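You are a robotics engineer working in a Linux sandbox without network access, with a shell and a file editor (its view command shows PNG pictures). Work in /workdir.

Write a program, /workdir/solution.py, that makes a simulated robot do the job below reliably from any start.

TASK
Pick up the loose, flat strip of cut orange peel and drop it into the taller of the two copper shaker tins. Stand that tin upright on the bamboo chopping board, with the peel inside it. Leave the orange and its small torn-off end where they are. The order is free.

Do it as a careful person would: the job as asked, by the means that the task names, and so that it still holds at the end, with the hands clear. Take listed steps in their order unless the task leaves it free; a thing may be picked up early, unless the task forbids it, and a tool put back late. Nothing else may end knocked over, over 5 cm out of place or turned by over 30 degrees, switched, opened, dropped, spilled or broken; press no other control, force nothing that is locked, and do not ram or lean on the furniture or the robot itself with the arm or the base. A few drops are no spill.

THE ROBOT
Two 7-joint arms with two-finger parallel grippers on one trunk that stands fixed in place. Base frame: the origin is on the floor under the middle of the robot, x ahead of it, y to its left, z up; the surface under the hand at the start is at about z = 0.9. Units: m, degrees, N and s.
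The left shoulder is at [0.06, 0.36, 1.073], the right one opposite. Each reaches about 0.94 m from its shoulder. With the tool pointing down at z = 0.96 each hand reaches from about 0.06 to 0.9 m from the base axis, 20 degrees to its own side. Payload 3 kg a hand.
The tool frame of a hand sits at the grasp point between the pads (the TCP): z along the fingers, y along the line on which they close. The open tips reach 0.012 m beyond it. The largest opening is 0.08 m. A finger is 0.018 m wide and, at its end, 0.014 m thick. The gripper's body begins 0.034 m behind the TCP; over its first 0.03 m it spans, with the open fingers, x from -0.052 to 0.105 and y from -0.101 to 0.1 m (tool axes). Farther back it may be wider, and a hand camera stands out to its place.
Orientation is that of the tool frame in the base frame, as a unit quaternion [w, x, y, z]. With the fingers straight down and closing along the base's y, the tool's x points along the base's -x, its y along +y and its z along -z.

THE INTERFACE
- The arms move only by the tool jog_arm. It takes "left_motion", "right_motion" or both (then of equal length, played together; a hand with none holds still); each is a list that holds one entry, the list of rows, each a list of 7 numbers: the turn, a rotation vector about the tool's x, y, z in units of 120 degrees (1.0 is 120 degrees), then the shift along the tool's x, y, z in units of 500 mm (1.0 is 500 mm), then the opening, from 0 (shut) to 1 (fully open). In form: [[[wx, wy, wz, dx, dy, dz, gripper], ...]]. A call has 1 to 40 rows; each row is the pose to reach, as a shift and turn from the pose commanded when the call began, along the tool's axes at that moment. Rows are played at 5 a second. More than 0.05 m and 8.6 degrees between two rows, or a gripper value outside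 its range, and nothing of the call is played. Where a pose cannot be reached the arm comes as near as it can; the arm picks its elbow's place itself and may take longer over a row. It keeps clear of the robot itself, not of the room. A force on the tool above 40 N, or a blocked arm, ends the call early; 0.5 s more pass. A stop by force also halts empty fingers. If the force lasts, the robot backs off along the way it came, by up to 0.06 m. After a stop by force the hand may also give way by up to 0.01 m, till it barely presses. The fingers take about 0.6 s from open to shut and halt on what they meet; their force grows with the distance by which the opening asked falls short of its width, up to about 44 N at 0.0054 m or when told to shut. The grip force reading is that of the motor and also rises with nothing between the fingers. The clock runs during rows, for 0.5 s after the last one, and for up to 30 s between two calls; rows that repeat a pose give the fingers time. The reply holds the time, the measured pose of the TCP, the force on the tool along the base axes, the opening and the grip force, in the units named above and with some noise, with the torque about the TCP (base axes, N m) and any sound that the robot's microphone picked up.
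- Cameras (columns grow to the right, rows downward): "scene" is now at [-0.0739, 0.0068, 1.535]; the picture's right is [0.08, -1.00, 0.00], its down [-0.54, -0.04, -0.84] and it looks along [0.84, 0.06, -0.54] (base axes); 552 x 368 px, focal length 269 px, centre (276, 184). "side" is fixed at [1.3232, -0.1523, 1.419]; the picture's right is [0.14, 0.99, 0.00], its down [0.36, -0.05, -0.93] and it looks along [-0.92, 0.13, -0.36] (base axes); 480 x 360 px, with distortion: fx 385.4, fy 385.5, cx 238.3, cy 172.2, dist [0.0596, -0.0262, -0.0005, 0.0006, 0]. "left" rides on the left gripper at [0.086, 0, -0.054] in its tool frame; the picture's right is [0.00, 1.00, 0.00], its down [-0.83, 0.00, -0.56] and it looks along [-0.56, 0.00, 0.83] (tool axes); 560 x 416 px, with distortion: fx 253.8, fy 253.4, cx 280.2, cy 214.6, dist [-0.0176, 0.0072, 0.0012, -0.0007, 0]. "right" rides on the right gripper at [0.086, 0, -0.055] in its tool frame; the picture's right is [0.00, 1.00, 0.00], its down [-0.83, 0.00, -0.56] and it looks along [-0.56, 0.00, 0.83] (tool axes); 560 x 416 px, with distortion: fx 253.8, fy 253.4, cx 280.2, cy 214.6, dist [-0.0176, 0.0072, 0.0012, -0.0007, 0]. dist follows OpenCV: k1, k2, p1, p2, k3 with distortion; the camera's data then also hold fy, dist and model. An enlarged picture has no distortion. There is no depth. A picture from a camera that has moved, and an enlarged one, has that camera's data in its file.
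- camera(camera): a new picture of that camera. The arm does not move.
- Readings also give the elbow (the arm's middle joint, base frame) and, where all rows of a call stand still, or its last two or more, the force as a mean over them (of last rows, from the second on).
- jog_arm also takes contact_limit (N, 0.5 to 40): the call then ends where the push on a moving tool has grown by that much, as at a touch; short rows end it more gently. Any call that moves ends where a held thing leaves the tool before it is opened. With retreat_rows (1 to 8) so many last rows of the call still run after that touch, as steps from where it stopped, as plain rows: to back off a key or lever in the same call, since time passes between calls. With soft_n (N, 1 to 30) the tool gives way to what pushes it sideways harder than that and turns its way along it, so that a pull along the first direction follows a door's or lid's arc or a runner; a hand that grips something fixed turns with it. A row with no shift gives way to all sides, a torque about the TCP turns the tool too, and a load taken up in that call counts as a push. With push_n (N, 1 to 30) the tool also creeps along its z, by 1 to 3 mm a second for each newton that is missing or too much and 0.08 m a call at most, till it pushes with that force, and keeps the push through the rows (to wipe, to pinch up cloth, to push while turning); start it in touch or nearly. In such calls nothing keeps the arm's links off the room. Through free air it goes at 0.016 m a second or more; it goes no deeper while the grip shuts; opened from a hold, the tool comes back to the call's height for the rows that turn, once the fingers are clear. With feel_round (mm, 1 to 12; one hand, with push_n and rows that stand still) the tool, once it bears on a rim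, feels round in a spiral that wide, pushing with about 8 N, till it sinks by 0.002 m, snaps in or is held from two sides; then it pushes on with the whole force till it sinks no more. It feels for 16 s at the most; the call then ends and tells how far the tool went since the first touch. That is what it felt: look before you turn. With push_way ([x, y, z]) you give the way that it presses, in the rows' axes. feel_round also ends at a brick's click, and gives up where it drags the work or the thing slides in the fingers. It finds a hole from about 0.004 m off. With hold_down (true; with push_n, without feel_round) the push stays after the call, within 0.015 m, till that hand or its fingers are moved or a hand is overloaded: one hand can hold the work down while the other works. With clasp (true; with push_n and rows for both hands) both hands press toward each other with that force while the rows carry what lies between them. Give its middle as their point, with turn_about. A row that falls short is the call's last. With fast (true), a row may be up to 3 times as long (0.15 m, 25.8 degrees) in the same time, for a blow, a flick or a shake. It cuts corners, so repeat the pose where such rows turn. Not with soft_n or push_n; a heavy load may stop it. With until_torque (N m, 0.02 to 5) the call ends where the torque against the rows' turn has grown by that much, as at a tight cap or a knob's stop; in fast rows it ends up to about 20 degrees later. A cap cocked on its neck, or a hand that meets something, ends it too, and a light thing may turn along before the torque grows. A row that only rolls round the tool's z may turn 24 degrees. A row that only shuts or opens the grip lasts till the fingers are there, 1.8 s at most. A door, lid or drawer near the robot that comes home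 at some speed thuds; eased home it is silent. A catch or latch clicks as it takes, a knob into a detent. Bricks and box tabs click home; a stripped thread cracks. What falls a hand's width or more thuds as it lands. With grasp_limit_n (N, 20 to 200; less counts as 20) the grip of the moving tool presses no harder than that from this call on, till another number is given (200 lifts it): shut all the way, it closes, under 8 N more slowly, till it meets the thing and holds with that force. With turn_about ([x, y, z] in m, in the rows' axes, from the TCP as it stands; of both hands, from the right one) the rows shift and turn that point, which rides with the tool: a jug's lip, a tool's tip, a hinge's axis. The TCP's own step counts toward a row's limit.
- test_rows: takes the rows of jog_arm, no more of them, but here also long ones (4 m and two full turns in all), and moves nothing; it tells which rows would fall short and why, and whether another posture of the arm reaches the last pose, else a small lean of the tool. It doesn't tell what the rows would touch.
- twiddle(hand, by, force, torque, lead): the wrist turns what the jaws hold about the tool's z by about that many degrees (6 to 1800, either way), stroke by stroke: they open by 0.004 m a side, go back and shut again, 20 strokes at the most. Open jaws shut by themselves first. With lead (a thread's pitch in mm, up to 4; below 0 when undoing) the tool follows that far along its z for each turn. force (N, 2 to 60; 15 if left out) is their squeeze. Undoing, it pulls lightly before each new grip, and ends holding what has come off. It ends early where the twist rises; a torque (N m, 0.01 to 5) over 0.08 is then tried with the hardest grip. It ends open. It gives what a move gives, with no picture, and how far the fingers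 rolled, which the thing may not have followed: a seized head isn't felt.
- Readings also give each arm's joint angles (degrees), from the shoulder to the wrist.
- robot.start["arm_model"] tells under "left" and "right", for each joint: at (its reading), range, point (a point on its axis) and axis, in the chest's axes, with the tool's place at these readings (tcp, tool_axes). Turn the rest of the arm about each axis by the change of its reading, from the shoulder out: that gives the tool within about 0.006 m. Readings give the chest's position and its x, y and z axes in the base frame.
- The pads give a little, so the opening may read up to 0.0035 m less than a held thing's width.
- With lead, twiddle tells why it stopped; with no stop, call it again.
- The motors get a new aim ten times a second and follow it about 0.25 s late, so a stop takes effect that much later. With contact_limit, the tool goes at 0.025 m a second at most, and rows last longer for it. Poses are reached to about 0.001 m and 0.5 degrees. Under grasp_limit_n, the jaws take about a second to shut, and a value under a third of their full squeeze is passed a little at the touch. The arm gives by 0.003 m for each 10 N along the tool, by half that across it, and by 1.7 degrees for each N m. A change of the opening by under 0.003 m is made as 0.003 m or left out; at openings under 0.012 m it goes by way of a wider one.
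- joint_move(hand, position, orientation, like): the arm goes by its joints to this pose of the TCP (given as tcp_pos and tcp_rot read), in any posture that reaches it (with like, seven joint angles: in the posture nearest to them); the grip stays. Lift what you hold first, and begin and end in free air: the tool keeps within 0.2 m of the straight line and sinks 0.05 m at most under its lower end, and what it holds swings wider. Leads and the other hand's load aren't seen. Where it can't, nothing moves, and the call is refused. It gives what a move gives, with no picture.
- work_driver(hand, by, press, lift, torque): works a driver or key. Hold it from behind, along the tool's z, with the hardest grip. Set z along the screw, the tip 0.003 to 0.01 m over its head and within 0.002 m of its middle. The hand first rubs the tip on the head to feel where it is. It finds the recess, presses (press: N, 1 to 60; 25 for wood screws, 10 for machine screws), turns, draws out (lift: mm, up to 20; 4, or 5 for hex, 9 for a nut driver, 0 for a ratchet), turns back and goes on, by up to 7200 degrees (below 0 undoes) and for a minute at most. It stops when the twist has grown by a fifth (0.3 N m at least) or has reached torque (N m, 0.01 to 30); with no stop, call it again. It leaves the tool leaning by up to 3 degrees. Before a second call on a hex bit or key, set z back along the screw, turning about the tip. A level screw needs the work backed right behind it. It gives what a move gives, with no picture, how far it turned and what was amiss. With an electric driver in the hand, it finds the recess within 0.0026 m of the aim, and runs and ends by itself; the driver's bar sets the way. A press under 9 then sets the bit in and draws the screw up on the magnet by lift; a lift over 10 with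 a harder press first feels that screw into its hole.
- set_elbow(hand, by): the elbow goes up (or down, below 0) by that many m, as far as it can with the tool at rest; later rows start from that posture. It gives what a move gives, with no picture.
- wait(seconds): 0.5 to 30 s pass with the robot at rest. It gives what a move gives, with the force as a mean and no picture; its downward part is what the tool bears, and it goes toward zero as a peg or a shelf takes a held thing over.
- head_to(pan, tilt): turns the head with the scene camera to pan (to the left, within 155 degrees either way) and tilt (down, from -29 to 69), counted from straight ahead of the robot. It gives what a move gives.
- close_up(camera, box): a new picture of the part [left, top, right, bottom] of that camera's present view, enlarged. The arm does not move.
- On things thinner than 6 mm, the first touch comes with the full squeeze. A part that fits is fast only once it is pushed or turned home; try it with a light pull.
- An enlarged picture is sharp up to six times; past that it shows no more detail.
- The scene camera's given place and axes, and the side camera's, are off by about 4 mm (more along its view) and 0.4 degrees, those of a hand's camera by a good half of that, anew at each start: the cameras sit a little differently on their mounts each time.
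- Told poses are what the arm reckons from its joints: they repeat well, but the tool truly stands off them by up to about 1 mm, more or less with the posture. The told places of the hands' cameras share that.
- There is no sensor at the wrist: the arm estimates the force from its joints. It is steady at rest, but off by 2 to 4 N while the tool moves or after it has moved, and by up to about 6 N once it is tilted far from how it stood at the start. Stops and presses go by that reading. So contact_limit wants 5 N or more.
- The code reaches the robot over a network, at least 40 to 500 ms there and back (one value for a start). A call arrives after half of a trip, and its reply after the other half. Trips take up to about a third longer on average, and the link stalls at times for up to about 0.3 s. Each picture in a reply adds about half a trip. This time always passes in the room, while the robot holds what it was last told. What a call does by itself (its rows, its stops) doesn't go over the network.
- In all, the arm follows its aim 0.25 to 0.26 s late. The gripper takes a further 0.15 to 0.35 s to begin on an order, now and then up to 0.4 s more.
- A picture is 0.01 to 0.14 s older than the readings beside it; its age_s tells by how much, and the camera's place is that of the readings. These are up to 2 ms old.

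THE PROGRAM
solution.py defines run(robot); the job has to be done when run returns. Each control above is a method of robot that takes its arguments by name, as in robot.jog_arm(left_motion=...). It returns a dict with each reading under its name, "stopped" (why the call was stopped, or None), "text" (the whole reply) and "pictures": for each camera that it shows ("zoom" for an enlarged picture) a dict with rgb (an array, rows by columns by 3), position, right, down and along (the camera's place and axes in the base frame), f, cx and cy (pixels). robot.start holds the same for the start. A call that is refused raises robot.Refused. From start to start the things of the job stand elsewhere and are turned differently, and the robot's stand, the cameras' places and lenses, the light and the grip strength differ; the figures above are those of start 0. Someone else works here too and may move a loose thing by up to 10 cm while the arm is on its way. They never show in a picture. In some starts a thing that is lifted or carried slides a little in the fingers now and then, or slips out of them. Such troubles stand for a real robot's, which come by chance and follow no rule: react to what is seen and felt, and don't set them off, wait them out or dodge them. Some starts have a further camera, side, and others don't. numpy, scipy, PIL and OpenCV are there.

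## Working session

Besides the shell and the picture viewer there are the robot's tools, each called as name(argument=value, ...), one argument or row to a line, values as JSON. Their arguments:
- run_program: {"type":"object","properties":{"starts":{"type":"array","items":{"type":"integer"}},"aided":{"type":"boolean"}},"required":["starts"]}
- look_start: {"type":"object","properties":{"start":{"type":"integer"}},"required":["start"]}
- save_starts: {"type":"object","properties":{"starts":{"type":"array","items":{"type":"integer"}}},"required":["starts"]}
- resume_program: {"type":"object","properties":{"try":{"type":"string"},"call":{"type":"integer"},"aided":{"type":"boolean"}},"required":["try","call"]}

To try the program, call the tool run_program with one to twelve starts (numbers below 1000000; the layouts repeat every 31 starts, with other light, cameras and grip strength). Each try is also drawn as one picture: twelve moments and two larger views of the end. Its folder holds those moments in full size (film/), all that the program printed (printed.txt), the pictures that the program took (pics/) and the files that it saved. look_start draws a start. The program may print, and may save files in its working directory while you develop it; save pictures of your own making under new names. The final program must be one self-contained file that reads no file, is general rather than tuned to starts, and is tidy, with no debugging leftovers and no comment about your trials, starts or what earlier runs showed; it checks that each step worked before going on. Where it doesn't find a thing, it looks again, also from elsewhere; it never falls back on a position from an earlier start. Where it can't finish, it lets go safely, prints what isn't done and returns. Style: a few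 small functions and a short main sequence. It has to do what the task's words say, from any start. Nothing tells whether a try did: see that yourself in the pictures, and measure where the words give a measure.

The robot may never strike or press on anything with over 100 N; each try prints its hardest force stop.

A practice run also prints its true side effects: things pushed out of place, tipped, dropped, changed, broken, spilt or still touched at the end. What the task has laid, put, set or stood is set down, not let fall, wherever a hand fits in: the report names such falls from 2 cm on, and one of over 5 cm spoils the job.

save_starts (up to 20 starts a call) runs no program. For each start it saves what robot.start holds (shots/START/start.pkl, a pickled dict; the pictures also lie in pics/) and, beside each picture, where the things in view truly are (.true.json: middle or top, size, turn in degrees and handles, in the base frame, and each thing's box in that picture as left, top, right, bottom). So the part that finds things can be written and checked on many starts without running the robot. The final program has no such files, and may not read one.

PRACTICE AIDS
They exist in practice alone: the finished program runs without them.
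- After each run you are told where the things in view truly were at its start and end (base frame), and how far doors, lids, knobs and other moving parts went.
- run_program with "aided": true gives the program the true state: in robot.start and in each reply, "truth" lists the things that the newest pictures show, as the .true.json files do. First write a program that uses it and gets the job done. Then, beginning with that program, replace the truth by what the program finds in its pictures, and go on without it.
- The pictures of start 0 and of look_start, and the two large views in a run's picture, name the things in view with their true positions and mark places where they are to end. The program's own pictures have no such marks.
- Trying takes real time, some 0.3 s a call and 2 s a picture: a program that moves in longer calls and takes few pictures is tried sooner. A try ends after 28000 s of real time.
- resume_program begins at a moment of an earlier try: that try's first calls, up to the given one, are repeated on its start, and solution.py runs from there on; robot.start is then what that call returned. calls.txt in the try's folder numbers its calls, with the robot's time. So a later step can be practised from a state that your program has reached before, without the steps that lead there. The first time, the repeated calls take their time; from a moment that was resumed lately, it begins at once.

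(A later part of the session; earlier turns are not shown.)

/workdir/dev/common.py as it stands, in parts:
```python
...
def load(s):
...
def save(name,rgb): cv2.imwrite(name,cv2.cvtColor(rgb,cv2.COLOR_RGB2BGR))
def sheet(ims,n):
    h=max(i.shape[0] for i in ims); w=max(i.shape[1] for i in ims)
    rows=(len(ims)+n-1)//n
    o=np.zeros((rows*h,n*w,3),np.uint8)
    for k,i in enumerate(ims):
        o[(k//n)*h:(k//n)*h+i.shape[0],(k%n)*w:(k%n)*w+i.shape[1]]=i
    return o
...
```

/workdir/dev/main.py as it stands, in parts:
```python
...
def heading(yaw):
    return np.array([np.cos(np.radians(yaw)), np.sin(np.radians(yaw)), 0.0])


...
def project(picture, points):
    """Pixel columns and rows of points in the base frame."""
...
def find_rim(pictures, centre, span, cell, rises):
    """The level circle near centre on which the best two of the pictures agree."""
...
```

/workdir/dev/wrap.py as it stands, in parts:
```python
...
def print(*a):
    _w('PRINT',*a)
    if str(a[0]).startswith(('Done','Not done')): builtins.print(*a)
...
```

```bash
cd /workdir; md5sum solution.py dev/main.py; ls runs/039_start104; cat runs/039_start104/printed.txt; cat runs/039_start104/calls.txt | cut -c1-170 | head -150
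```

```text
1b2b034fb5e501e493df578d773b5691  solution.py
1b2b034fb5e501e493df578d773b5691  dev/main.py
calls.txt
film
film.png
pics
printed.txt
solution.py
Done: the tall tin stands on the board with the peel inside it.
1 1.2 s head_to
2 2.7 s jog_arm
3 4.2 s jog_arm
4 4.4 s camera
5 4.7 s camera
6 5.0 s camera
7 9.7 s jog_arm
8 10.0 s camera
9 13.1 s jog_arm
10 14.8 s jog_arm
11 15.0 s camera
12 20.7 s jog_arm
13 20.9 s camera
14 24.0 s jog_arm
15 25.7 s jog_arm
16 27.6 s jog_arm
17 28.9 s jog_arm
18 33.0 s jog_arm
19 39.3 s jog_arm
20 40.9 s jog_arm
21 42.6 s jog_arm
22 43.9 s jog_arm
23 45.1 s head_to
24 46.5 s jog_arm
25 47.9 s jog_arm
26 50.8 s jog_arm
27 51.0 s camera
28 51.3 s camera
29 51.7 s camera
30 54.3 s test_rows
31 57.0 s jog_arm
32 57.2 s camera
33 58.7 s jog_arm
34 59.0 s camera
35 61.1 s jog_arm
36 61.3 s camera
37 61.9 s test_rows
38 62.1 s test_rows
39 63.9 s jog_arm
40 71.9 s jog_arm
41 77.4 s jog_arm
42 78.9 s jog_arm
43 80.7 s jog_arm
44 82.5 s jog_arm
45 83.6 s jog_arm
46 84.9 s jog_arm
47 87.4 s jog_arm
48 90.4 s jog_arm
49 90.6 s camera
50 93.4 s jog_arm
51 93.6 s camera
52 95.1 s jog_arm
53 96.4 s jog_arm
54 96.6 s camera
55 99.5 s jog_arm
56 99.7 s camera
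57 101.1 s jog_arm
58 102.4 s jog_arm
59 102.7 s camera
60 105.5 s jog_arm
61 105.7 s camera
62 107.2 s jog_arm
63 110.3 s jog_arm
64 112.8 s jog_arm
65 115.3 s jog_arm
66 117.0 s jog_arm
67 118.4 s jog_arm
68 119.6 s head_to
69 121.6 s jog_arm
70 124.3 s jog_arm
71 125.6 s jog_arm
72 125.9 s camera
73 126.3 s camera
74 126.6 s camera
75 129.1 s test_rows
76 132.0 s jog_arm
77 132.2 s camera
78 133.8 s jog_arm
79 134.1 s camera
80 136.1 s jog_arm
81 136.3 s camera
82 136.9 s test_rows
83 137.1 s test_rows
84 138.9 s jog_arm
85 146.8 s jog_arm
86 152.2 s jog_arm
87 153.7 s jog_arm
88 155.4 s jog_arm
89 157.2 s jog_arm
90 158.4 s jog_arm
91 159.7 s jog_arm
92 162.2 s jog_arm
93 165.1 s jog_arm
94 165.3 s camera
95 168.2 s jog_arm
96 168.4 s camera
97 169.8 s jog_arm
98 171.1 s jog_arm
99 171.4 s camera
100 174.2 s jog_arm
101 174.4 s camera
102 175.9 s jog_arm
103 177.2 s jog_arm
104 177.4 s camera
105 180.3 s jog_arm
106 180.5 s camera
107 181.9 s jog_arm
108 185.1 s jog_arm
109 187.6 s jog_arm
110 190.2 s jog_arm
111 191.9 s jog_arm
112 193.2 s jog_arm
113 194.4 s head_to
114 196.3 s jog_arm
115 198.9 s jog_arm
116 200.2 s jog_arm
117 200.4 s camera
118 200.7 s camera
119 201.1 s camera
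120 203.6 s test_rows
121 206.3 s jog_arm
122 206.5 s camera
123 208.2 s jog_arm
124 208.4 s camera
125 210.5 s jog_arm
126 210.7 s camera
127 211.3 s test_rows
128 211.5 s test_rows
129 216.8 s jog_arm
130 224.7 s jog_arm
131 230.5 s jog_arm
132 232.0 s jog_arm
133 233.9 s jog_arm
134 235.2 s jog_arm
135 236.2 s jog_arm
136 237.5 s jog_arm
137 242.4 s jog_arm
138 245.4 s jog_arm
139 245.6 s camera
140 248.5 s jog_arm
141 248.7 s camera
142 250.1 s jog_arm
143 251.4 s jog_arm
144 251.7 s camera
145 254.5 s jog_arm
146 254.7 s camera
147 256.2 s jog_arm
148 257.5 s jog_arm
149 257.7 s camera
150 260.6 s jog_arm
```

```bash
cd /workdir; cat solution.py
```

```text
"""Stand the tall shaker tin on the chopping board and drop the loose orange peel into it.

The right hand carries the tin by its rim and the left hand fetches the peel. Every round
begins with a fresh look, so a step that did not work is simply done again.
"""
from collections import namedtuple
from itertools import product

import cv2
import numpy as np
from numpy.linalg import norm
from scipy import ndimage
from scipy.spatial.transform import Rotation

UP = np.array([0.0, 0.0, 1.0])
COUNTER_Z, BOARD_Z = 0.90, 0.918
BOARD_HALF = np.array([0.155, 0.179])
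TIN_HEIGHT, RIM_RADIUS, FOOT_RADIUS, WALL_LEAN = 0.176, 0.045, 0.031, 5
MEAN_RADIUS, FLARE = (RIM_RADIUS + FOOT_RADIUS) / 2, (RIM_RADIUS - FOOT_RADIUS) / TIN_HEIGHT
PINCH = np.array([0, 0.002 - RIM_RADIUS, -0.026])  # from the middle of the rim to the grasp point
ORANGE_RADIUS = 0.039
PITH_SIZE, PEEL_SIZE = (0.027, 0.049), (0.038, 0.068)
FOOT_GRIP, BODY_GRIP = 0.015, 0.065  # from the foot of a fallen tin to the grasp points
CARRY_RIM_Z = COUNTER_Z + TIN_HEIGHT + 0.075
OVER_RIM_Z = BOARD_Z + TIN_HEIGHT + 0.045
CLEAR_Z = 1.23
FULL_OPENING, PEEL_OPENING, RUN_IN = 0.08, 0.056, 0.05
LOOKOUTS = {"left": np.array([0.54, 0.27, 1.28]), "right": np.array([0.52, -0.30, 1.33])}
ROUNDS = 10
# Opposite corners, in the tool frame, of the fingers, knuckles, body, camera and wrist.
GRIPPER = np.array([[[-0.010, -0.042, -0.020], [0.010, 0.042, 0.012]],
                    [[-0.012, -0.054, -0.037], [0.012, 0.054, -0.020]],
                    [[-0.024, -0.102, -0.100], [0.024, 0.102, -0.034]],
                    [[-0.054, -0.020, -0.100], [0.112, 0.020, -0.050]],
                    [[-0.060, -0.060, -0.300], [0.060, 0.060, -0.100]]])

Found = namedtuple("Found", "centre yaw score")
NOTHING = Found(np.zeros(3), 0, 0)


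class Unfinished(Exception):
    """The job cannot go on."""


# ---------------------------------------------------------------- geometry

def heading(yaw):
    return np.array([np.cos(np.radians(yaw)), np.sin(np.radians(yaw)), 0.0])


def at_height(point, z):
    return np.array([point[0], point[1], z])


def aim(yaw=0, lean=0, roll=0):
    """Fingers down, turned about the vertical, with the wrist leaning outward or sideways."""
    return Rotation.from_euler("ZYX", [yaw, 180 + lean, -roll], degrees=True)


def back(turn, distance):
    """A shift away from the fingertips, along the fingers."""
    return turn.apply([0, 0, -distance])


def level_grid(centre, span, cell):
    xs, ys = (np.arange(-round(s / cell), round(s / cell) + 1) * cell for s in np.broadcast_to(span, 2))
    return centre + np.stack(np.meshgrid(xs, ys, [0.0], indexing="ij"), -1)[:, :, 0]


def within(offsets, half, yaw, power, flare=0):
    """Which offsets lie in an oval (power 2) or an oblong (high power) of these half sizes."""
    along, across = offsets @ heading(yaw), offsets @ heading(yaw + 90)
    return (along / half[0]) ** power + (across / (half[1] + flare * along)) ** power < 1


def over_board(board, points, margin):
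    return within(points - board.centre, BOARD_HALF - margin, board.yaw, 20)


def before(board):
    """A point in the free room between the board and the robot."""
    return board.centre - [0.3, 0.1, 0]


def surface_under(board, point):
    return BOARD_Z if over_board(board, point, 0) else COUNTER_Z


def tin_balls(rim, axis=UP):
    """The room that the tin takes up, as balls (x, y, z, radius)."""
    return [(*(rim - depth * axis), RIM_RADIUS + 0.003 - FLARE * depth) for depth in np.linspace(0.01, 0.165, 9)]


def orange_balls(orange):
    """The room that the orange takes up, with the flap of skin that stands off its upper half."""
    return [(*orange.centre, ORANGE_RADIUS + 0.002), (*(orange.centre + 0.018 * UP), ORANGE_RADIUS + 0.005)]


# ---------------------------------------------------------------- seeing

def project(picture, points):
    """Pixel columns and rows of points in the base frame."""
    rays = points - picture["position"]
    depth = np.maximum(rays @ picture["along"], 1e-3)
    x, y = (np.clip(rays @ picture[axis] / depth, -2, 2) for axis in ("right", "down"))
    k1, k2, p1, p2, _ = picture.get("dist", np.zeros(5))
    r2 = x * x + y * y
    gain = 1 + k1 * r2 + k2 * r2 * r2
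    u = x * gain + 2 * p1 * x * y + p2 * (r2 + 2 * x * x)
    v = y * gain + 2 * p2 * x * y + p1 * (r2 + 2 * y * y)
    return picture["cx"] + picture["f"] * u - 0.5, picture["cy"] + picture.get("fy", picture["f"]) * v - 0.5


def plan_view(picture, grid):
    """The picture laid flat on a level grid, and which of its cells are in view."""
    u, v = (np.float32(a) for a in project(picture, grid))
    rgb = np.float32(picture["rgb"])
    seen = (u >= 0) & (u <= rgb.shape[1] - 1) & (v >= 0) & (v <= rgb.shape[0] - 1)
    return cv2.remap(rgb, u, v, cv2.INTER_LINEAR, borderMode=cv2.BORDER_REPLICATE), seen


def along_sight(picture, points, z):
    """Where the lines of sight through these points reach the height z."""
    rays = points - picture["position"]
    return points + rays * (z - points[..., 2:]) / rays[..., 2:]


def tints(view):
    """Red, and green and blue as parts of red."""
    red, green, blue = np.moveaxis(cv2.GaussianBlur(np.float32(view), (0, 0), 0.7) + 3, 2, 0)
    return red, green / red, blue / red


def correlate(image, kernel):
    return cv2.filter2D(np.float32(image), -1, kernel, borderType=cv2.BORDER_CONSTANT)


def best_of(candidates):
    return max([NOTHING, *candidates], key=lambda found: found.score)


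def peak(scores, grid, yaw=0):
    return Found(grid[np.unravel_index(scores.argmax(), scores.shape)], yaw, scores.max())


def rim_votes(picture, grid, cell):
    """For each cell, how well the picture's edges follow a circle of the rim's size around it."""
    view, seen = plan_view(picture, grid)
    tone = cv2.GaussianBlur(np.log(view + 15), (0, 0), 0.8)
    edge = ((np.gradient(tone, axis=0) + 1j * np.gradient(tone, axis=1)) ** 2).mean(2) * seen
    strength = np.sqrt(np.abs(edge))
    edge /= (strength + 1e-6) * (0.5 * strength + cv2.GaussianBlur(strength, (0, 0), 2.5) + 0.015)
    offset = level_grid(np.zeros(3), RIM_RADIUS + 3 * cell, cell) @ [1, 1j, 0]
    ring = np.exp(-((np.abs(offset) - RIM_RADIUS) / cell) ** 2)
    kernel = ring / ring.sum() * np.exp(2j * np.angle(offset))
    return np.maximum(correlate(edge.real, kernel.real) + correlate(edge.imag, kernel.imag), 0)


def find_rim(pictures, centre, span, cell, rises):
    """The level circle near centre on which the best two of the pictures agree."""
    def at(rise):
        grid = level_grid(centre + rise * UP, span, cell)
        votes = np.sort([rim_votes(picture, grid, cell) for picture in pictures], axis=0)[-2:]
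        return peak(np.sqrt(votes[0] * votes[-1]), grid)
    return best_of(map(at, rises))


def fit_shape(mask, grid, half, yaw, power, flare=0):
    """Where the mask fills a shape best and is emptiest in a band around it."""
    cell = grid[1, 0, 0] - grid[0, 0, 0]
    offsets = level_grid(np.zeros(3), norm(half) + 5 * cell, cell)
    inner = within(offsets, half, yaw, power, flare)
    band = within(offsets, np.add(half, 5 * cell), yaw, power, flare) & ~inner
    return peak(correlate(mask, inner / inner.sum() - band / band.sum()), grid, yaw)


def find_board(picture):
    grid = level_grid(np.array([0.65, 0.1, BOARD_Z]), (0.3, 0.5), 0.004)
    view, seen = plan_view(picture, grid)
    _, green, blue = tints(view)
    bamboo = seen & (blue < 0.6) & (green > 0.5) & (green < 0.9)
    return best_of(fit_shape(bamboo, grid, BOARD_HALF, yaw, 20) for yaw in range(-90, 90, 2))


def copper(picture, grid):
    """Cells that are redder than the counter or wood and paler than whiskey, with their glints filled in."""
    view, seen = plan_view(picture, grid)
    green, blue = (tint / np.percentile(white, 75) for tint, white in zip(tints(view)[1:], tints(picture["rgb"])[1:]))
    reddish = seen & (green < 0.9) & (green - blue < 0.8 * (1 - green))
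    amber = ndimage.binary_dilation(ndimage.binary_opening(reddish & (blue < 0.43)), iterations=2)
    return ndimage.binary_closing(reddish & ~amber, iterations=3)


def find_fallen_tin(pictures, centre, span, cell, yaws):
    """The middle of the tall tin on its side, with the yaw from its foot to its mouth."""
    grid = level_grid(centre, span, cell)
    mask = np.median([copper(picture, grid) for picture in pictures], axis=0)
    half = TIN_HEIGHT / 2 + 0.009, MEAN_RADIUS  # seen from above, the round ends add to its length
    return best_of(fit_shape(mask, grid, half, yaw, 20, FLARE) for yaw in yaws)


def skin_and_pith(picture, board, balls):
    """Cells on and beside the board that are more orange than it, or pale with warm colour all round."""
    grid = level_grid(board.centre + 0.006 * UP, (0.25, 0.27), 0.0015)
    view, seen = plan_view(picture, grid)
    rays = grid - picture["position"]
    for *centre, radius in balls:
        seen &= norm(np.cross(rays, np.subtract(centre, picture["position"])), axis=2) > radius * norm(rays, axis=2)
    red, green, blue = (tint / np.median(tint[seen & over_board(board, grid, 0)]) for tint in tints(view))
    warm = seen & (blue < 1.7) & (green > 0.8)
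    pith = ndimage.binary_fill_holes(warm) & ~warm & seen & (red > 0.7)
    return warm & (blue < 0.75) & (red > 0.7), pith, grid


def find_orange(picture, board, balls):
    skin, pith, grid = skin_and_pith(picture, board, balls)
    fruit = ndimage.binary_closing(skin | pith, iterations=3)
    return fit_shape(fruit, along_sight(picture, grid, BOARD_Z + ORANGE_RADIUS), [ORANGE_RADIUS] * 2, 0, 2)


def strips(mask, grid, size):
    """The mask's patches, with their long axes, scored by likeness to an oval of this size."""
    cell = grid[1, 0, 0] - grid[0, 0, 0]
    labels, count = ndimage.label(ndimage.binary_opening(mask, iterations=3))
    for label in range(1, count + 1):
        points = grid[labels == label]
        spread, axes = np.linalg.eigh(np.cov(points[:, :2].T))
        extent = 4 * np.sqrt(spread)
        solidity = len(points) * cell ** 2 / (np.pi / 4 * extent.prod())
        likeness = np.minimum(extent / size, size / extent).prod()
        yield Found(points.mean(0), np.degrees(np.arctan2(axes[1, 1], axes[0, 1])), solidity * likeness)


def find_peel(picture, board, balls):
    """The strip, pith or skin up; its centre is given on the surface that it lies on."""
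    skin, pith, grid = skin_and_pith(picture, board, balls)
    peel = best_of([*strips(pith, grid, PITH_SIZE), *strips(skin, grid, PEEL_SIZE)])
    surface = surface_under(board, peel.centre)
    return peel._replace(centre=at_height(along_sight(picture, peel.centre, surface + 0.006), surface))


# ---------------------------------------------------------------- moving

class Hand:
    """One arm with its latest readings, moved to poses in the base frame."""

    def __init__(self, robot, side):
        self.robot, self.side, self.asked = robot, side, FULL_OPENING
        self.read(robot.start)

    def read(self, reply):
        self.position = np.array(reply[f"{self.side}_tcp_pos"])
        self.turn = Rotation.from_quat(np.roll(reply[f"{self.side}_tcp_rot"], -1))
        self.opening = reply[f"{self.side}_opening"]
        self.squeeze = reply[f"{self.side}_grip_force"]

    def motion(self, position, turn, step):
        """A straight move that starts and ends softly, as the argument of a call."""
        shift = self.turn.inv().apply(position - self.position)
        twist = (self.turn.inv() * turn).as_rotvec(degrees=True)
        count = int(np.clip(np.ceil(1.5 * max(norm(shift) / step, norm(twist) / 8)), 3, 40))
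        parts = [3 * t ** 2 - 2 * t ** 3 for t in np.arange(1, count + 1) / count]
        rows = [np.r_[twist * s / 120, shift * s / 0.5, self.asked / FULL_OPENING].tolist() for s in parts]
        return {f"{self.side}_motion": [rows]}

    def move(self, position, turn=None, opening=None, step=0.045, **limits):
        """True if the tool got there."""
        self.asked = self.asked if opening is None else opening
        turn = self.turn if turn is None else turn
        self.read(self.robot.jog_arm(**self.motion(position, turn, step), **limits))
        return norm(self.position - position) < 0.004

    def feel_to(self, position, turn=None, step=0.01):
        """Move till there, or in touch. The force is a rough estimate, so a touch counts once it repeats."""
        for attempt in range(4):
            start = self.position
            if self.move(position, turn, step=step, contact_limit=6):
                return True
            if attempt and norm(self.position - start) < 0.002:
                break
        return False

    def jaws(self, opening, rise=0.0):
        self.move(self.position + rise * UP, opening=opening)

    def holds(self):
        return self.asked < 0.02 and self.opening > 0.0012 and self.squeeze > 0.4

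    def carry(self, position, turn=None, step=0.03):
        """A load's shifting can end a move early, so go on for as long as it is felt. True if it arrived."""
        for _ in range(3):
            if self.move(position, turn, step=step) or not self.holds():
                break
        return self.holds() and norm(self.position - position) < 0.015

    def let_go(self, opening=FULL_OPENING):
        """Lower whatever is held till it rests on something, and open."""
        hanging = self.holds()
        while hanging:
            hanging = self.feel_to(self.position - 0.08 * UP, step=0.003) and self.holds()
        self.jaws(opening)

    def reaches(self, position, turn):
        return f"{self.side} hand would fall short" not in self.robot.test_rows(**self.motion(position, turn, 0.045))

    def look(self):
        return self.robot.camera(camera=self.side)["pictures"][self.side]

    def withdraw(self, shift=(0, 0, 0)):
        if self.position[2] < OVER_RIM_Z - 0.01:
            self.move(at_height(self.position, OVER_RIM_Z))
        self.move(LOOKOUTS[self.side] + shift, aim(lean=12), FULL_OPENING)


# ---------------------------------------------------------------- looking round

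def survey(robot, left, right):
    """The board, and either the middle of the standing tall tin's rim or that tin on its side.

    The short tin's rim is below the heights searched.
    """
    middle, span = np.array([0.6, -0.05, COUNTER_Z]), (0.28, 0.6)
    robot.head_to(pan=-10, tilt=42)
    for shift in ([0, 0, 0], [-0.03, -0.12, 0], [0.02, 0.08, 0.03]):
        left.withdraw(shift)
        right.withdraw(shift)
        pictures = [left.look(), right.look(), robot.camera(camera="scene")["pictures"]["scene"]]
        board = best_of(map(find_board, pictures))
        if board.score < 0.7:
            continue
        rim = find_rim(pictures, middle + TIN_HEIGHT * UP, span, 0.003, np.arange(-0.012, 0.031, 0.006))
        if rim.score > 0.4:
            return board, at_height(rim.centre, surface_under(board, rim.centre) + TIN_HEIGHT), None
        fallen = find_fallen_tin(pictures, middle + RIM_RADIUS * UP, span, 0.003, range(-180, 180, 3))
        if fallen.score > 0.6:
            return board, None, fallen
    raise Unfinished("the tall tin was not found" if board.score > 0.7 else "the board was not found")


def look_for_fruit(hand, board, tin, viewpoints):
    """The orange and the peel (None if unseen), from the first viewpoint that shows both beside the tin."""
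    for viewpoint in viewpoints:
        hand.move(viewpoint, aim(lean=10), FULL_OPENING)
        picture = hand.look()
        orange = find_orange(picture, board, tin)
        peel = find_peel(picture, board, tin + orange_balls(orange))
        if orange.score > 0.5 and peel.score > 0.6:
            return orange, peel
    return orange, None


def board_viewpoints(board):
    return board.centre + [[0, -0.02, 0.3], [-0.03, 0.14, 0.3], [0.07, -0.04, 0.23], [-0.06, -0.13, 0.3]]


def rim_near(picture, rim):
    """The middle of the rim as one close picture shows it, or None."""
    near = find_rim([picture], rim, 0.16, 0.0015, (-0.004, 0, 0.004))
    return along_sight(picture, near.centre, rim[2]) if near.score > 0.4 else None


def agrees(seen, expected, tolerance=0.01):
    return seen is not None and norm(seen - expected) < tolerance


def peel_is_inside(hand, rim):
    """Seen from straight above, an empty tin has an even floor and black walls.

    The peel shows as a dark patch on that floor, and the walls mirror it.
    """
    poses = [(rim + 0.062 * heading(yaw) + 0.09 * UP, aim(yaw, 20)) for yaw in (0, 60, 100)]
    hand.move(*next((pose for pose in poses if hand.reaches(*pose)), poses[-1]))
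    picture = hand.look()
    seen = rim_near(picture, rim)
    if not agrees(seen, at_height(picture["position"], rim[2]), 0.02):
        return False
    grid = level_grid(at_height(seen, BOARD_Z + 0.01), 0.08, 0.001)
    tone = plan_view(picture, grid)[0][..., 0]
    radius = norm(grid - grid.mean((0, 1)), axis=2)
    tone /= np.percentile(tone[radius < 0.05], 90)
    patch = np.mean(tone[radius < 0.027] < 0.5)
    walls = np.median(tone[(radius > 0.065) & (radius < 0.078)])
    return patch > 0.12 or walls > 0.4


# ---------------------------------------------------------------- the tin

def free_spot(board, rim, orange, peel):
    """A place well inside the board's edges, far from the fruit, with the orange not in the way to it."""
    spots = level_grid(board.centre, 0.2, 0.005).reshape(-1, 3)
    spots = spots[over_board(board, spots, FOOT_RADIUS + 0.045)]
    room = np.min([norm((spots - thing.centre)[:, :2], axis=1) for thing in (orange, peel or orange)], axis=0)
    way = np.linspace(rim, spots, 12)[1:] - orange.centre
    blocked = (norm(way[..., :2], axis=2) < ORANGE_RADIUS + RIM_RADIUS + 0.01).any(0)
    return spots[np.argmax(room - 0.3 * norm(spots - rim, axis=1) - blocked)]


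def grip_tin(hand, rim):
    """Pinch the tin's wall below the rim, looking twice on the way. True if it is held."""
    hand.move(rim + PINCH + 0.16 * UP, aim(), 0.04)
    for height in (0.05, 0):
        seen = rim_near(hand.look(), rim)
        if not (agrees(seen, rim, 0.02) and hand.feel_to(seen + PINCH + height * UP, aim(roll=WALL_LEAN))):
            return False
        rim = seen
    hand.jaws(0)
    return hand.holds()


def stand_tin_on_board(left, right, board, rim):
    spot = free_spot(board, rim, *look_for_fruit(left, board, tin_balls(rim), board_viewpoints(board)))
    left.withdraw([0, 0.08, 0])
    if grip_tin(right, rim):
        start = right.position - PINCH
        drawn_back = [] if over_board(board, start, 0) or start[0] < spot[0] else [(spot[0], start[1])]
        for stop in (start, *drawn_back, spot):
            if not right.carry(at_height(stop, CARRY_RIM_Z) + PINCH, step=0.02):
                break
    right.let_go(0.03)
    right.move(right.position + back(right.turn, 0.06))


def clasp_tin(hand, axis_point, turn, shortfall):
    """Lower the open jaws over the lying tin till the hand touches, and shut them if they are low enough."""
    hand.move(at_height(hand.position, axis_point[2] + 0.1), turn, FULL_OPENING, step=0.03)
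    if hand.feel_to(axis_point + 0.06 * UP, turn):
        hand.feel_to(axis_point - 0.01 * UP, turn, step=0.003)
    if hand.position[2] < axis_point[2] + shortfall:
        hand.jaws(0, rise=0.002)
    return hand.holds() and hand.opening > 1.6 * FOOT_RADIUS


def grip_fallen_tin(hand, board, tin):
    """Take the tin round its body, with its mouth under the hand's camera. True if it is held.

    If it points into the crowded part of the counter, it is first drawn out by its foot.
    """
    hand.move(at_height(tin.centre, CLEAR_Z) + [0.04, 0, 0], aim(lean=15))
    height = surface_under(board, tin.centre) + MEAN_RADIUS
    yaws = tin.yaw + np.arange(-44, 45, 2)
    tin = find_fallen_tin([hand.look()], at_height(tin.centre, height), 0.15, 0.0015, yaws)
    if tin.score < 0.6:
        return False
    turn, axis = aim(tin.yaw + 180), heading(tin.yaw) + FLARE * UP
    foot, body = (tin.centre + (grip - TIN_HEIGHT / 2) * axis for grip in (FOOT_GRIP, BODY_GRIP))
    for midway in (aim(90), turn):
        hand.move(at_height(foot, CLEAR_Z), midway)
    points_away = axis @ (before(board) - tin.centre) < 0 and not over_board(board, tin.centre, 0)
    if points_away and clasp_tin(hand, foot, turn, 0.028):
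        start = hand.position
        hand.feel_to(start + at_height(foot - body, 0), turn)
        body = body + hand.position - start
    hand.jaws(FULL_OPENING)
    return clasp_tin(hand, body, turn, 0.015)


def stand_fallen_tin(left, right, board, tin):
    """Lift the tin over the other things, turn it upright and stand it on the board with a level hand."""
    axis, level = heading(tin.yaw), aim(170, 90 - WALL_LEAN)
    fruit = look_for_fruit(left, board, tin_balls(tin.centre + TIN_HEIGHT / 2 * axis, axis), board_viewpoints(board))
    spot = free_spot(board, before(board), *fruit)
    left.withdraw([0, 0.15, 0])
    if grip_fallen_tin(right, board, tin):
        for stop in ((right.position + 0.02 * UP, right.turn), (at_height(right.position, CLEAR_Z), right.turn),
                     (at_height(spot, CLEAR_Z), aim(90)), (at_height(spot, CLEAR_Z - 0.08), level),
                     (spot + (BODY_GRIP + 0.03) * UP, level)):
            if not right.carry(*stop):
                break
    right.let_go()
    right.move(right.position + back(right.turn, 0.07), step=0.02)
    right.move(at_height(right.position, CLEAR_Z))
    right.move(right.position, aim(90))


# ---------------------------------------------------------------- the peel

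def clearance(position, turn, balls):
    """The least gap between gripper and balls on the way to this pose: down, then along the fingers."""
    way = [position + back(turn, min(s, RUN_IN)) + max(s - RUN_IN, 0) * UP for s in np.arange(0, 0.2, 0.015)]
    balls = np.array(balls)
    centres = ((balls[:, :3] - np.array(way)[:, None]) @ turn.as_matrix())[:, :, None]
    gaps = norm(centres - np.clip(centres, GRIPPER[:, 0], GRIPPER[:, 1]), axis=3)
    return (gaps - balls[:, 3:]).min()


def plan_grasp(hand, peel, balls):
    """A pose well in reach with the jaws across the strip, as plain as the things around allow, or None."""
    plans = []
    for flip, skew, lean, shift in product((0, 180), (-12, 0, 12), (-25, 0, 15, 20, 25), (-0.012, 0, 0.012)):
        yaw = (peel.yaw + flip + skew + 180) % 360 - 180
        pose = peel.centre + shift * heading(peel.yaw) + 0.014 * UP, aim(yaw, lean)
        gap = clearance(*pose, balls)
        if abs(yaw) < 120 and gap > -0.003:
            oddness = 1e-4 * (abs(lean) + 2 * abs(skew) + abs(yaw) / 3) + 0.2 * abs(shift)
            plans.append((oddness - min(gap, 0.015), pose))
    for _, (position, turn) in sorted(plans, key=lambda plan: plan[0]):
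        if all(hand.reaches(position + back(turn, s), turn) for s in (RUN_IN + 0.02, 0)):
            return position, turn
    return None


def pick_peel(hand, position, turn):
    """Touch down on both sides of the strip, close till it bows, and lift. True if it came along."""
    entry = position + back(turn, RUN_IN)
    hand.move(at_height(entry, OVER_RIM_Z), turn, PEEL_OPENING)
    if not hand.feel_to(entry, turn):
        return False
    hand.feel_to(position + back(turn, -0.008), turn, step=0.003)
    if hand.position[2] < position[2] + 0.008:
        hand.jaws(0.036, rise=0.001)
        hand.jaws(0.018, rise=0.005)
    return hand.carry(entry, turn) and hand.carry(at_height(position, OVER_RIM_Z), aim())


def drop_peel(hand, board, rim, offset):
    """Bring the strip over the tin and into its mouth, seeing each time that the tin is there, and open."""
    for _ in range(3):
        if not hand.carry(at_height(rim - offset, OVER_RIM_Z), aim()):
            return
        seen = rim_near(hand.look(), rim)
        if agrees(seen, rim):
            hand.feel_to(at_height(seen - offset, rim[2]), aim())
            if agrees(rim_near(hand.look(), seen), seen):
                hand.jaws(0.045)
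                return
            hand.carry(at_height(hand.position, OVER_RIM_Z), aim())
        elif seen is not None and over_board(board, seen, 0):
            rim = seen


def lay_peel_back(hand, position, turn):
    entry = position + back(turn, RUN_IN)
    for stop in (at_height(entry, OVER_RIM_Z), entry):
        hand.carry(stop, turn)
    hand.feel_to(position + 0.01 * UP, turn)
    hand.jaws(PEEL_OPENING)
    hand.move(entry, turn)


def put_peel_in_tin(left, right, board, rim):
    orange, peel = look_for_fruit(left, board, tin_balls(rim), board_viewpoints(board))
    if peel:
        nearby = at_height(peel.centre, OVER_RIM_Z) + [[0.02, 0, 0], [0.04, -0.05, 0], [0.04, 0.05, 0]]
        orange, peel = look_for_fruit(left, board, tin_balls(rim), nearby)
    if not peel:
        return
    grasp = plan_grasp(left, peel, tin_balls(rim) + orange_balls(orange))
    if grasp is None:
        stand_tin_on_board(left, right, board, rim)
    elif pick_peel(left, *grasp):
        drop_peel(left, board, rim, (aim() * grasp[1].inv()).apply(peel.centre - grasp[0]))
    if left.holds():
        lay_peel_back(left, *grasp)


# ---------------------------------------------------------------- the job

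def run(robot):
    left, right = Hand(robot, "left"), Hand(robot, "right")
    try:
        for _ in range(ROUNDS):
            undone = "standing the tin on the board with the peel in it"
            board, rim, fallen = survey(robot, left, right)
            if fallen:
                stand_fallen_tin(left, right, board, fallen)
            elif not over_board(board, rim, FOOT_RADIUS + 0.01):
                stand_tin_on_board(left, right, board, rim)
            elif not peel_is_inside(left, rim):
                undone = "getting the peel into the tin"
                put_peel_in_tin(left, right, board, rim)
            else:
                print("Done: the tall tin stands on the board with the peel inside it.")
                break
        else:
            raise Unfinished("the tries are used up")
    except (Unfinished, robot.Refused) as reason:
        print(f"Not done: {undone} ({reason}).")
    for hand in (left, right):
        if hand.holds():
            hand.let_go()
        hand.withdraw()
```

View /workdir/runs/039_start104/film.png

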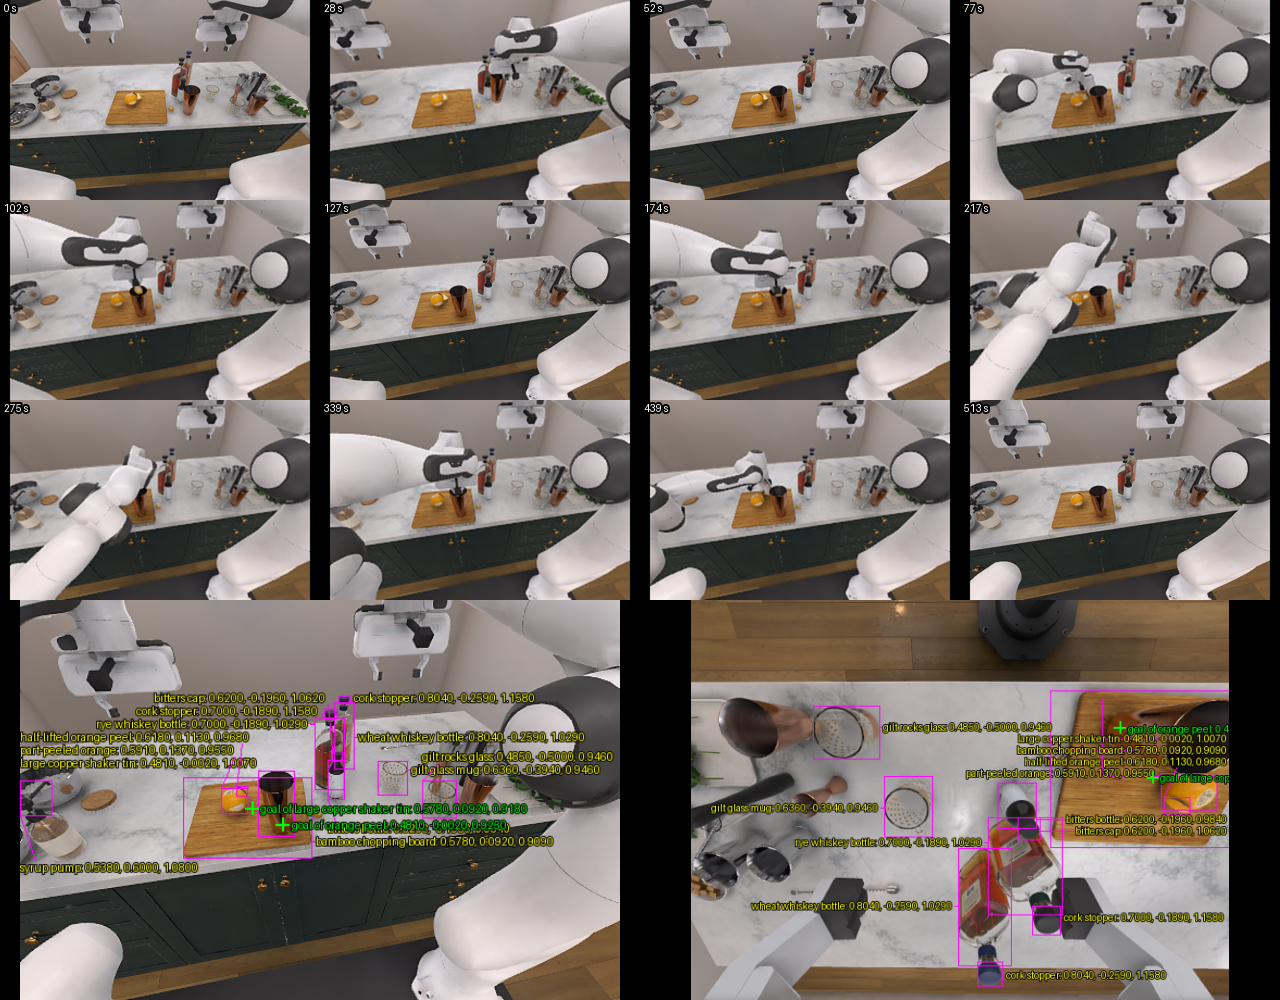

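```bash
cd /workdir; ls runs/039_start104/pics | grep png | tr '\n' ' '; echo; cat dev/common.py; cat dev/wrap.py; cat dev/lg.sh; sed -n 150,310p runs/039_start104/calls.txt | awk '{printf "%s:%s ", $1,$4}'
```

```text
000_left.png 000_right.png 000_scene.png 000_side.png 004_left.png 005_right.png 006_scene.png 008_left.png 012_right.png 015_right.png 034_left.png 035_right.png 036_scene.png 040_left.png 042_left.png 044_left.png 062_left.png 064_left.png 068_left.png 070_left.png 074_left.png 076_left.png 090_left.png 091_right.png 092_scene.png 095_left.png 098_left.png 100_left.png 116_left.png 118_left.png 121_left.png 124_left.png 127_left.png 129_left.png 142_left.png 143_right.png 144_scene.png 147_left.png 149_left.png 151_left.png 167_left.png 169_left.png 172_left.png 174_left.png 177_left.png 180_left.png 192_left.png 193_right.png 194_scene.png 197_left.png 199_left.png 201_left.png 215_left.png 217_left.png 220_left.png 223_left.png 226_left.png 228_left.png 240_left.png 241_right.png 242_scene.png 245_left.png 247_left.png 249_left.png 282_left.png 285_left.png 288_left.png 290_left.png 293_left.png 295_left.png 307_left.png 308_right.png 309_scene.png 312_left.png 314_left.png 316_left.png 329_left.png 331_left.png 337_left.png 338_right.png 339_scene.png 342_left.png 
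import pickle, json, glob, os, numpy as np, cv2
def load(s):
    d=pickle.load(open(f'/workdir/shots/{s}/start.pkl','rb'))
    T={}
    for f in glob.glob(f'/workdir/shots/{s}/pics/*.true.json'):
        for t in json.load(open(f))['things']:
            k=t['name']
            if k=='cork stopper': k+=str(t['centre'][:2])
            T.setdefault(k,t)
    return d,T
def starts():
    return sorted(int(x) for x in os.listdir('/workdir/shots'))
def save(name,rgb): cv2.imwrite(name,cv2.cvtColor(rgb,cv2.COLOR_RGB2BGR))
def sheet(ims,n):
    h=max(i.shape[0] for i in ims); w=max(i.shape[1] for i in ims)
    rows=(len(ims)+n-1)//n
    o=np.zeros((rows*h,n*w,3),np.uint8)
    for k,i in enumerate(ims):
        o[(k//n)*h:(k//n)*h+i.shape[0],(k%n)*w:(k%n)*w+i.shape[1]]=i
    return o
def log(run): return pickle.load(open(f'/workdir/runs/{run}/log.pkl','rb'))
def small(im,s): return cv2.resize(np.ascontiguousarray(im),None,fx=s,fy=s,interpolation=cv2.INTER_AREA)


# ======== development wrapper
import pickle, sys, builtins, time
_OUT=open('out.txt','w'); _LOG=[]; _T={}
def _w(*a): _OUT.write(' '.join(map(str,a))+'\n'); _OUT.flush()
def print(*a):
    _w('PRINT',*a)
    if str(a[0]).startswith(('Done','Not done')): builtins.print(*a)
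def _stack():
    f=sys._getframe(2); n=[]
    while f:
        if f.f_code.co_name not in ('<genexpr>','move','carry','feel_to','rim_in_view','jaws','look','call','reaches','run','_run','<module>','wrapped') and f.f_code.co_filename==_w.__code__.co_filename: n.append(f.f_code.co_name)
        f=f.f_back
    return '<'.join(n[:2])
class _Proxy:
    def __init__(s,robot): s._r=robot; s.start=robot.start; s.Refused=robot.Refused; s.n=0
    def __getattr__(s,name):
        def call(**kw):
            r=getattr(s._r,name)(**kw); tag=_stack(); s.n+=1
            for t in r.get('truth',[]) or []:
                old=_T.get(t['name'])
                if old and 'centre' in t and 'cork' not in t['name'] and norm(np.subtract(old['centre'],t['centre']))>0.002: _w('      TRUTH',t['name'],old['centre'],'->',t['centre'],t.get('tilt',''))
                _T[t['name']]=t
            if name in('camera','close_up'):
                cam=list(r['pictures'])[0]
                _LOG.append(dict(tag=tag,cam=cam,pic=r['pictures'][cam],truth=dict(_T),n=s.n)); _w(s.n,'picture',len(_LOG)-1,cam,tag)
            elif name in ('jog_arm','joint_move'):
                h=kw.get('hand') or [k for k in kw if k.endswith('_motion')][0][:-7]
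                _w(s.n,tag,h,'t',r['time_s'],r[h+'_tcp_pos'],'F',r[h+'_contact_force'],'o',r[h+'_opening'],r[h+'_grip_force'],r[h+'_joint angles'] if False else '',(r['stopped'] or '')[:60],*[l[:160] for l in r['text'].split('\n') if not l.startswith(('right_','left_','chest','head pan','time_s','left joints allow','right joints allow','stopped','truth')) and len(l)<600])
            else: _w(s.n,name,tag,[k for k in r if 'short' in k])
            return r
        return call
def _spy(name):
    f=globals()[name]
    def wrapped(*a,**k):
        r=f(*a,**k)
        if isinstance(r,Found): _w('   ',name,np.round(r.centre,4),round(r.yaw),round(float(r.score),2))
        elif name=='plan_grasp' and r is not None: _w('   ',name,np.round(r[0],4),np.round((r[1]*aim().inv()).as_euler('ZYX',degrees=True)),round(clearance(*r,a[2]),4))
        else: _w('   ',name,r)
        return r
    globals()[name]=wrapped
for _n in ['find_fallen_tin','find_rim','find_board','find_orange','find_peel','free_spot','plan_grasp']: _spy(_n)
_run=run
def run(robot):
    try: _run(_Proxy(robot))
    finally: pickle.dump(_LOG,open('log.pkl','wb'))
#!/bin/bash
# compact log: lg.sh RUN 'sed-range' [extra exclude]
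grep -v -E "find_board|picture|find_orange|find_peel|withdraw|look_for|head_to${3:+|$3}" /workdir/runs/$1/out.txt | sed -E 's/<(stand|grip)_fallen_tin//; s/ right t / t/; s/large copper shaker //; s/stopped in row ([0-9]+) \((right|left) hand\): (the )?/STOP\1 /; s/force on the tool //; s/ +/ /g; s/stops so far.*//' | cut -c1-${W:-190} | sed -n "$2"
150:jog_arm 151:camera 152:jog_arm 153:jog_arm 154:jog_arm 155:jog_arm 156:jog_arm 157:jog_arm 158:head_to 159:jog_arm 160:jog_arm 161:jog_arm 162:camera 163:camera 164:camera 165:test_rows 166:jog_arm 167:camera 168:jog_arm 169:camera 170:jog_arm 171:camera 172:test_rows 173:test_rows 174:jog_arm 175:jog_arm 176:jog_arm 177:jog_arm 178:jog_arm 179:jog_arm 180:jog_arm 181:jog_arm 182:jog_arm 183:camera 184:jog_arm 185:camera 186:jog_arm 187:jog_arm 188:camera 189:jog_arm 190:camera 191:jog_arm 192:jog_arm 193:camera 194:jog_arm 195:camera 196:jog_arm 197:jog_arm 198:jog_arm 199:jog_arm 200:jog_arm 201:jog_arm 202:head_to 203:jog_arm 204:jog_arm 205:jog_arm 206:camera 207:camera 208:camera 209:test_rows 210:jog_arm 211:camera 212:jog_arm 213:camera 214:jog_arm 215:camera 216:test_rows 217:test_rows 218:test_rows 219:test_rows 220:test_rows 221:test_rows 222:test_rows 223:test_rows 224:test_rows 225:test_rows 226:test_rows 227:test_rows 228:test_rows 229:test_rows 230:test_rows 231:test_rows 232:test_rows 233:test_rows 234:test_rows 235:test_rows 236:test_rows 237:test_rows 238:jog_arm 239:jog_arm 240:jog_arm 241:jog_arm 242:jog_arm 243:jog_arm 244:jog_arm 245:jog_arm 246:jog_arm 247:camera 248:jog_arm 249:camera 250:jog_arm 251:jog_arm 252:camera 253:jog_arm 254:camera 255:jog_arm 256:jog_arm 257:camera 258:jog_arm 259:camera 260:jog_arm 261:jog_arm 262:jog_arm 263:jog_arm 264:jog_arm 265:jog_arm 266:head_to 267:jog_arm 268:jog_arm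 269:jog_arm 270:camera 271:camera 272:camera 273:test_rows 274:jog_arm 275:camera 276:jog_arm 277:camera 278:jog_arm 279:camera 280:test_rows 281:test_rows 282:jog_arm 283:jog_arm 284:jog_arm 285:jog_arm 286:jog_arm 287:jog_arm 288:jog_arm 289:jog_arm 290:jog_arm 291:camera 292:jog_arm 293:camera 294:jog_arm 295:head_to 296:jog_arm 297:jog_arm 298:jog_arm 299:camera 300:camera 301:camera 302:test_rows 303:jog_arm 304:camera 305:jog_arm 306:jog_arm 
```

```bash
cd /workdir; cat runs/039_start104/pics/064_left.json; cat > dev/t20.py <<'E'
import sys,json,glob; sys.path.insert(0,'/workdir/dev')
from common import *
import main as m
def pic(f):
    d=json.load(open(f[:-4]+'.json'))
    p={k:(np.array(v) if isinstance(v,list) else v) for k,v in d.items()}
    p['rgb']=cv2.imread(f)[...,::-1].copy()
    return p
if __name__=='__main__':
    ims=[]
    for n in (62,64,68,70,116,118):
        p=pic(f'/workdir/runs/039_start104/pics/{n:03d}_left.png')
        rim=np.array([0.481,-0.002,1.094])
        near=m.find_rim([p],rim,0.16,0.0015,(-0.004,0,0.004))
        print(n,p['position'],near)
        im=p['rgb'].copy()
        for c,col in((rim,(0,255,0)),(near.centre,(255,0,0))):
            pts=c+0.045*np.array([m.heading(a) for a in range(0,360,10)])
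            for u,v in zip(*m.project(p,pts)): cv2.circle(im,(int(u),int(v)),1,col,-1)
        ims.append(im)
    save('/workdir/dev/o.png',sheet(ims,3))
E
python3 dev/t20.py
```

```text
{"position": [0.4061, 0.0013, 1.1486], "right": [0.0006, 1.0, 0.0065], "down": [0.8263, -0.0041, 0.5633], "along": [0.5633, 0.0051, -0.8262], "f": 253.8, "cx": 280.2, "cy": 214.6, "fy": 253.4, "dist": [-0.0176, 0.0072, 0.0012, -0.0007, 0], "model": "radial", "age_s": 0.093}62 [0.4025 0.0041 1.1916] Found(centre=array([ 4.840e-01, -5.000e-04,  1.098e+00]), yaw=0, score=np.float32(0.5662258))
64 [0.4061 0.0013 1.1486] Found(centre=array([0.454, 0.028, 1.09 ]), yaw=0, score=np.float32(0.28864506))
68 [0.4036 0.0027 1.1928] Found(centre=array([ 4.840e-01, -5.000e-04,  1.098e+00]), yaw=0, score=np.float32(0.5749638))
70 [0.4067 0.002  1.148 ] Found(centre=array([0.4495, 0.028 , 1.09  ]), yaw=0, score=np.float32(0.27840564))
116 [0.4029 0.0032 1.1924] Found(centre=array([ 4.840e-01, -5.000e-04,  1.098e+00]), yaw=0, score=np.float32(0.5827373))
118 [0.4069 0.0025 1.149 ] Found(centre=array([ 0.4915, -0.011 ,  1.09  ]), yaw=0, score=np.float32(0.30859694))
```

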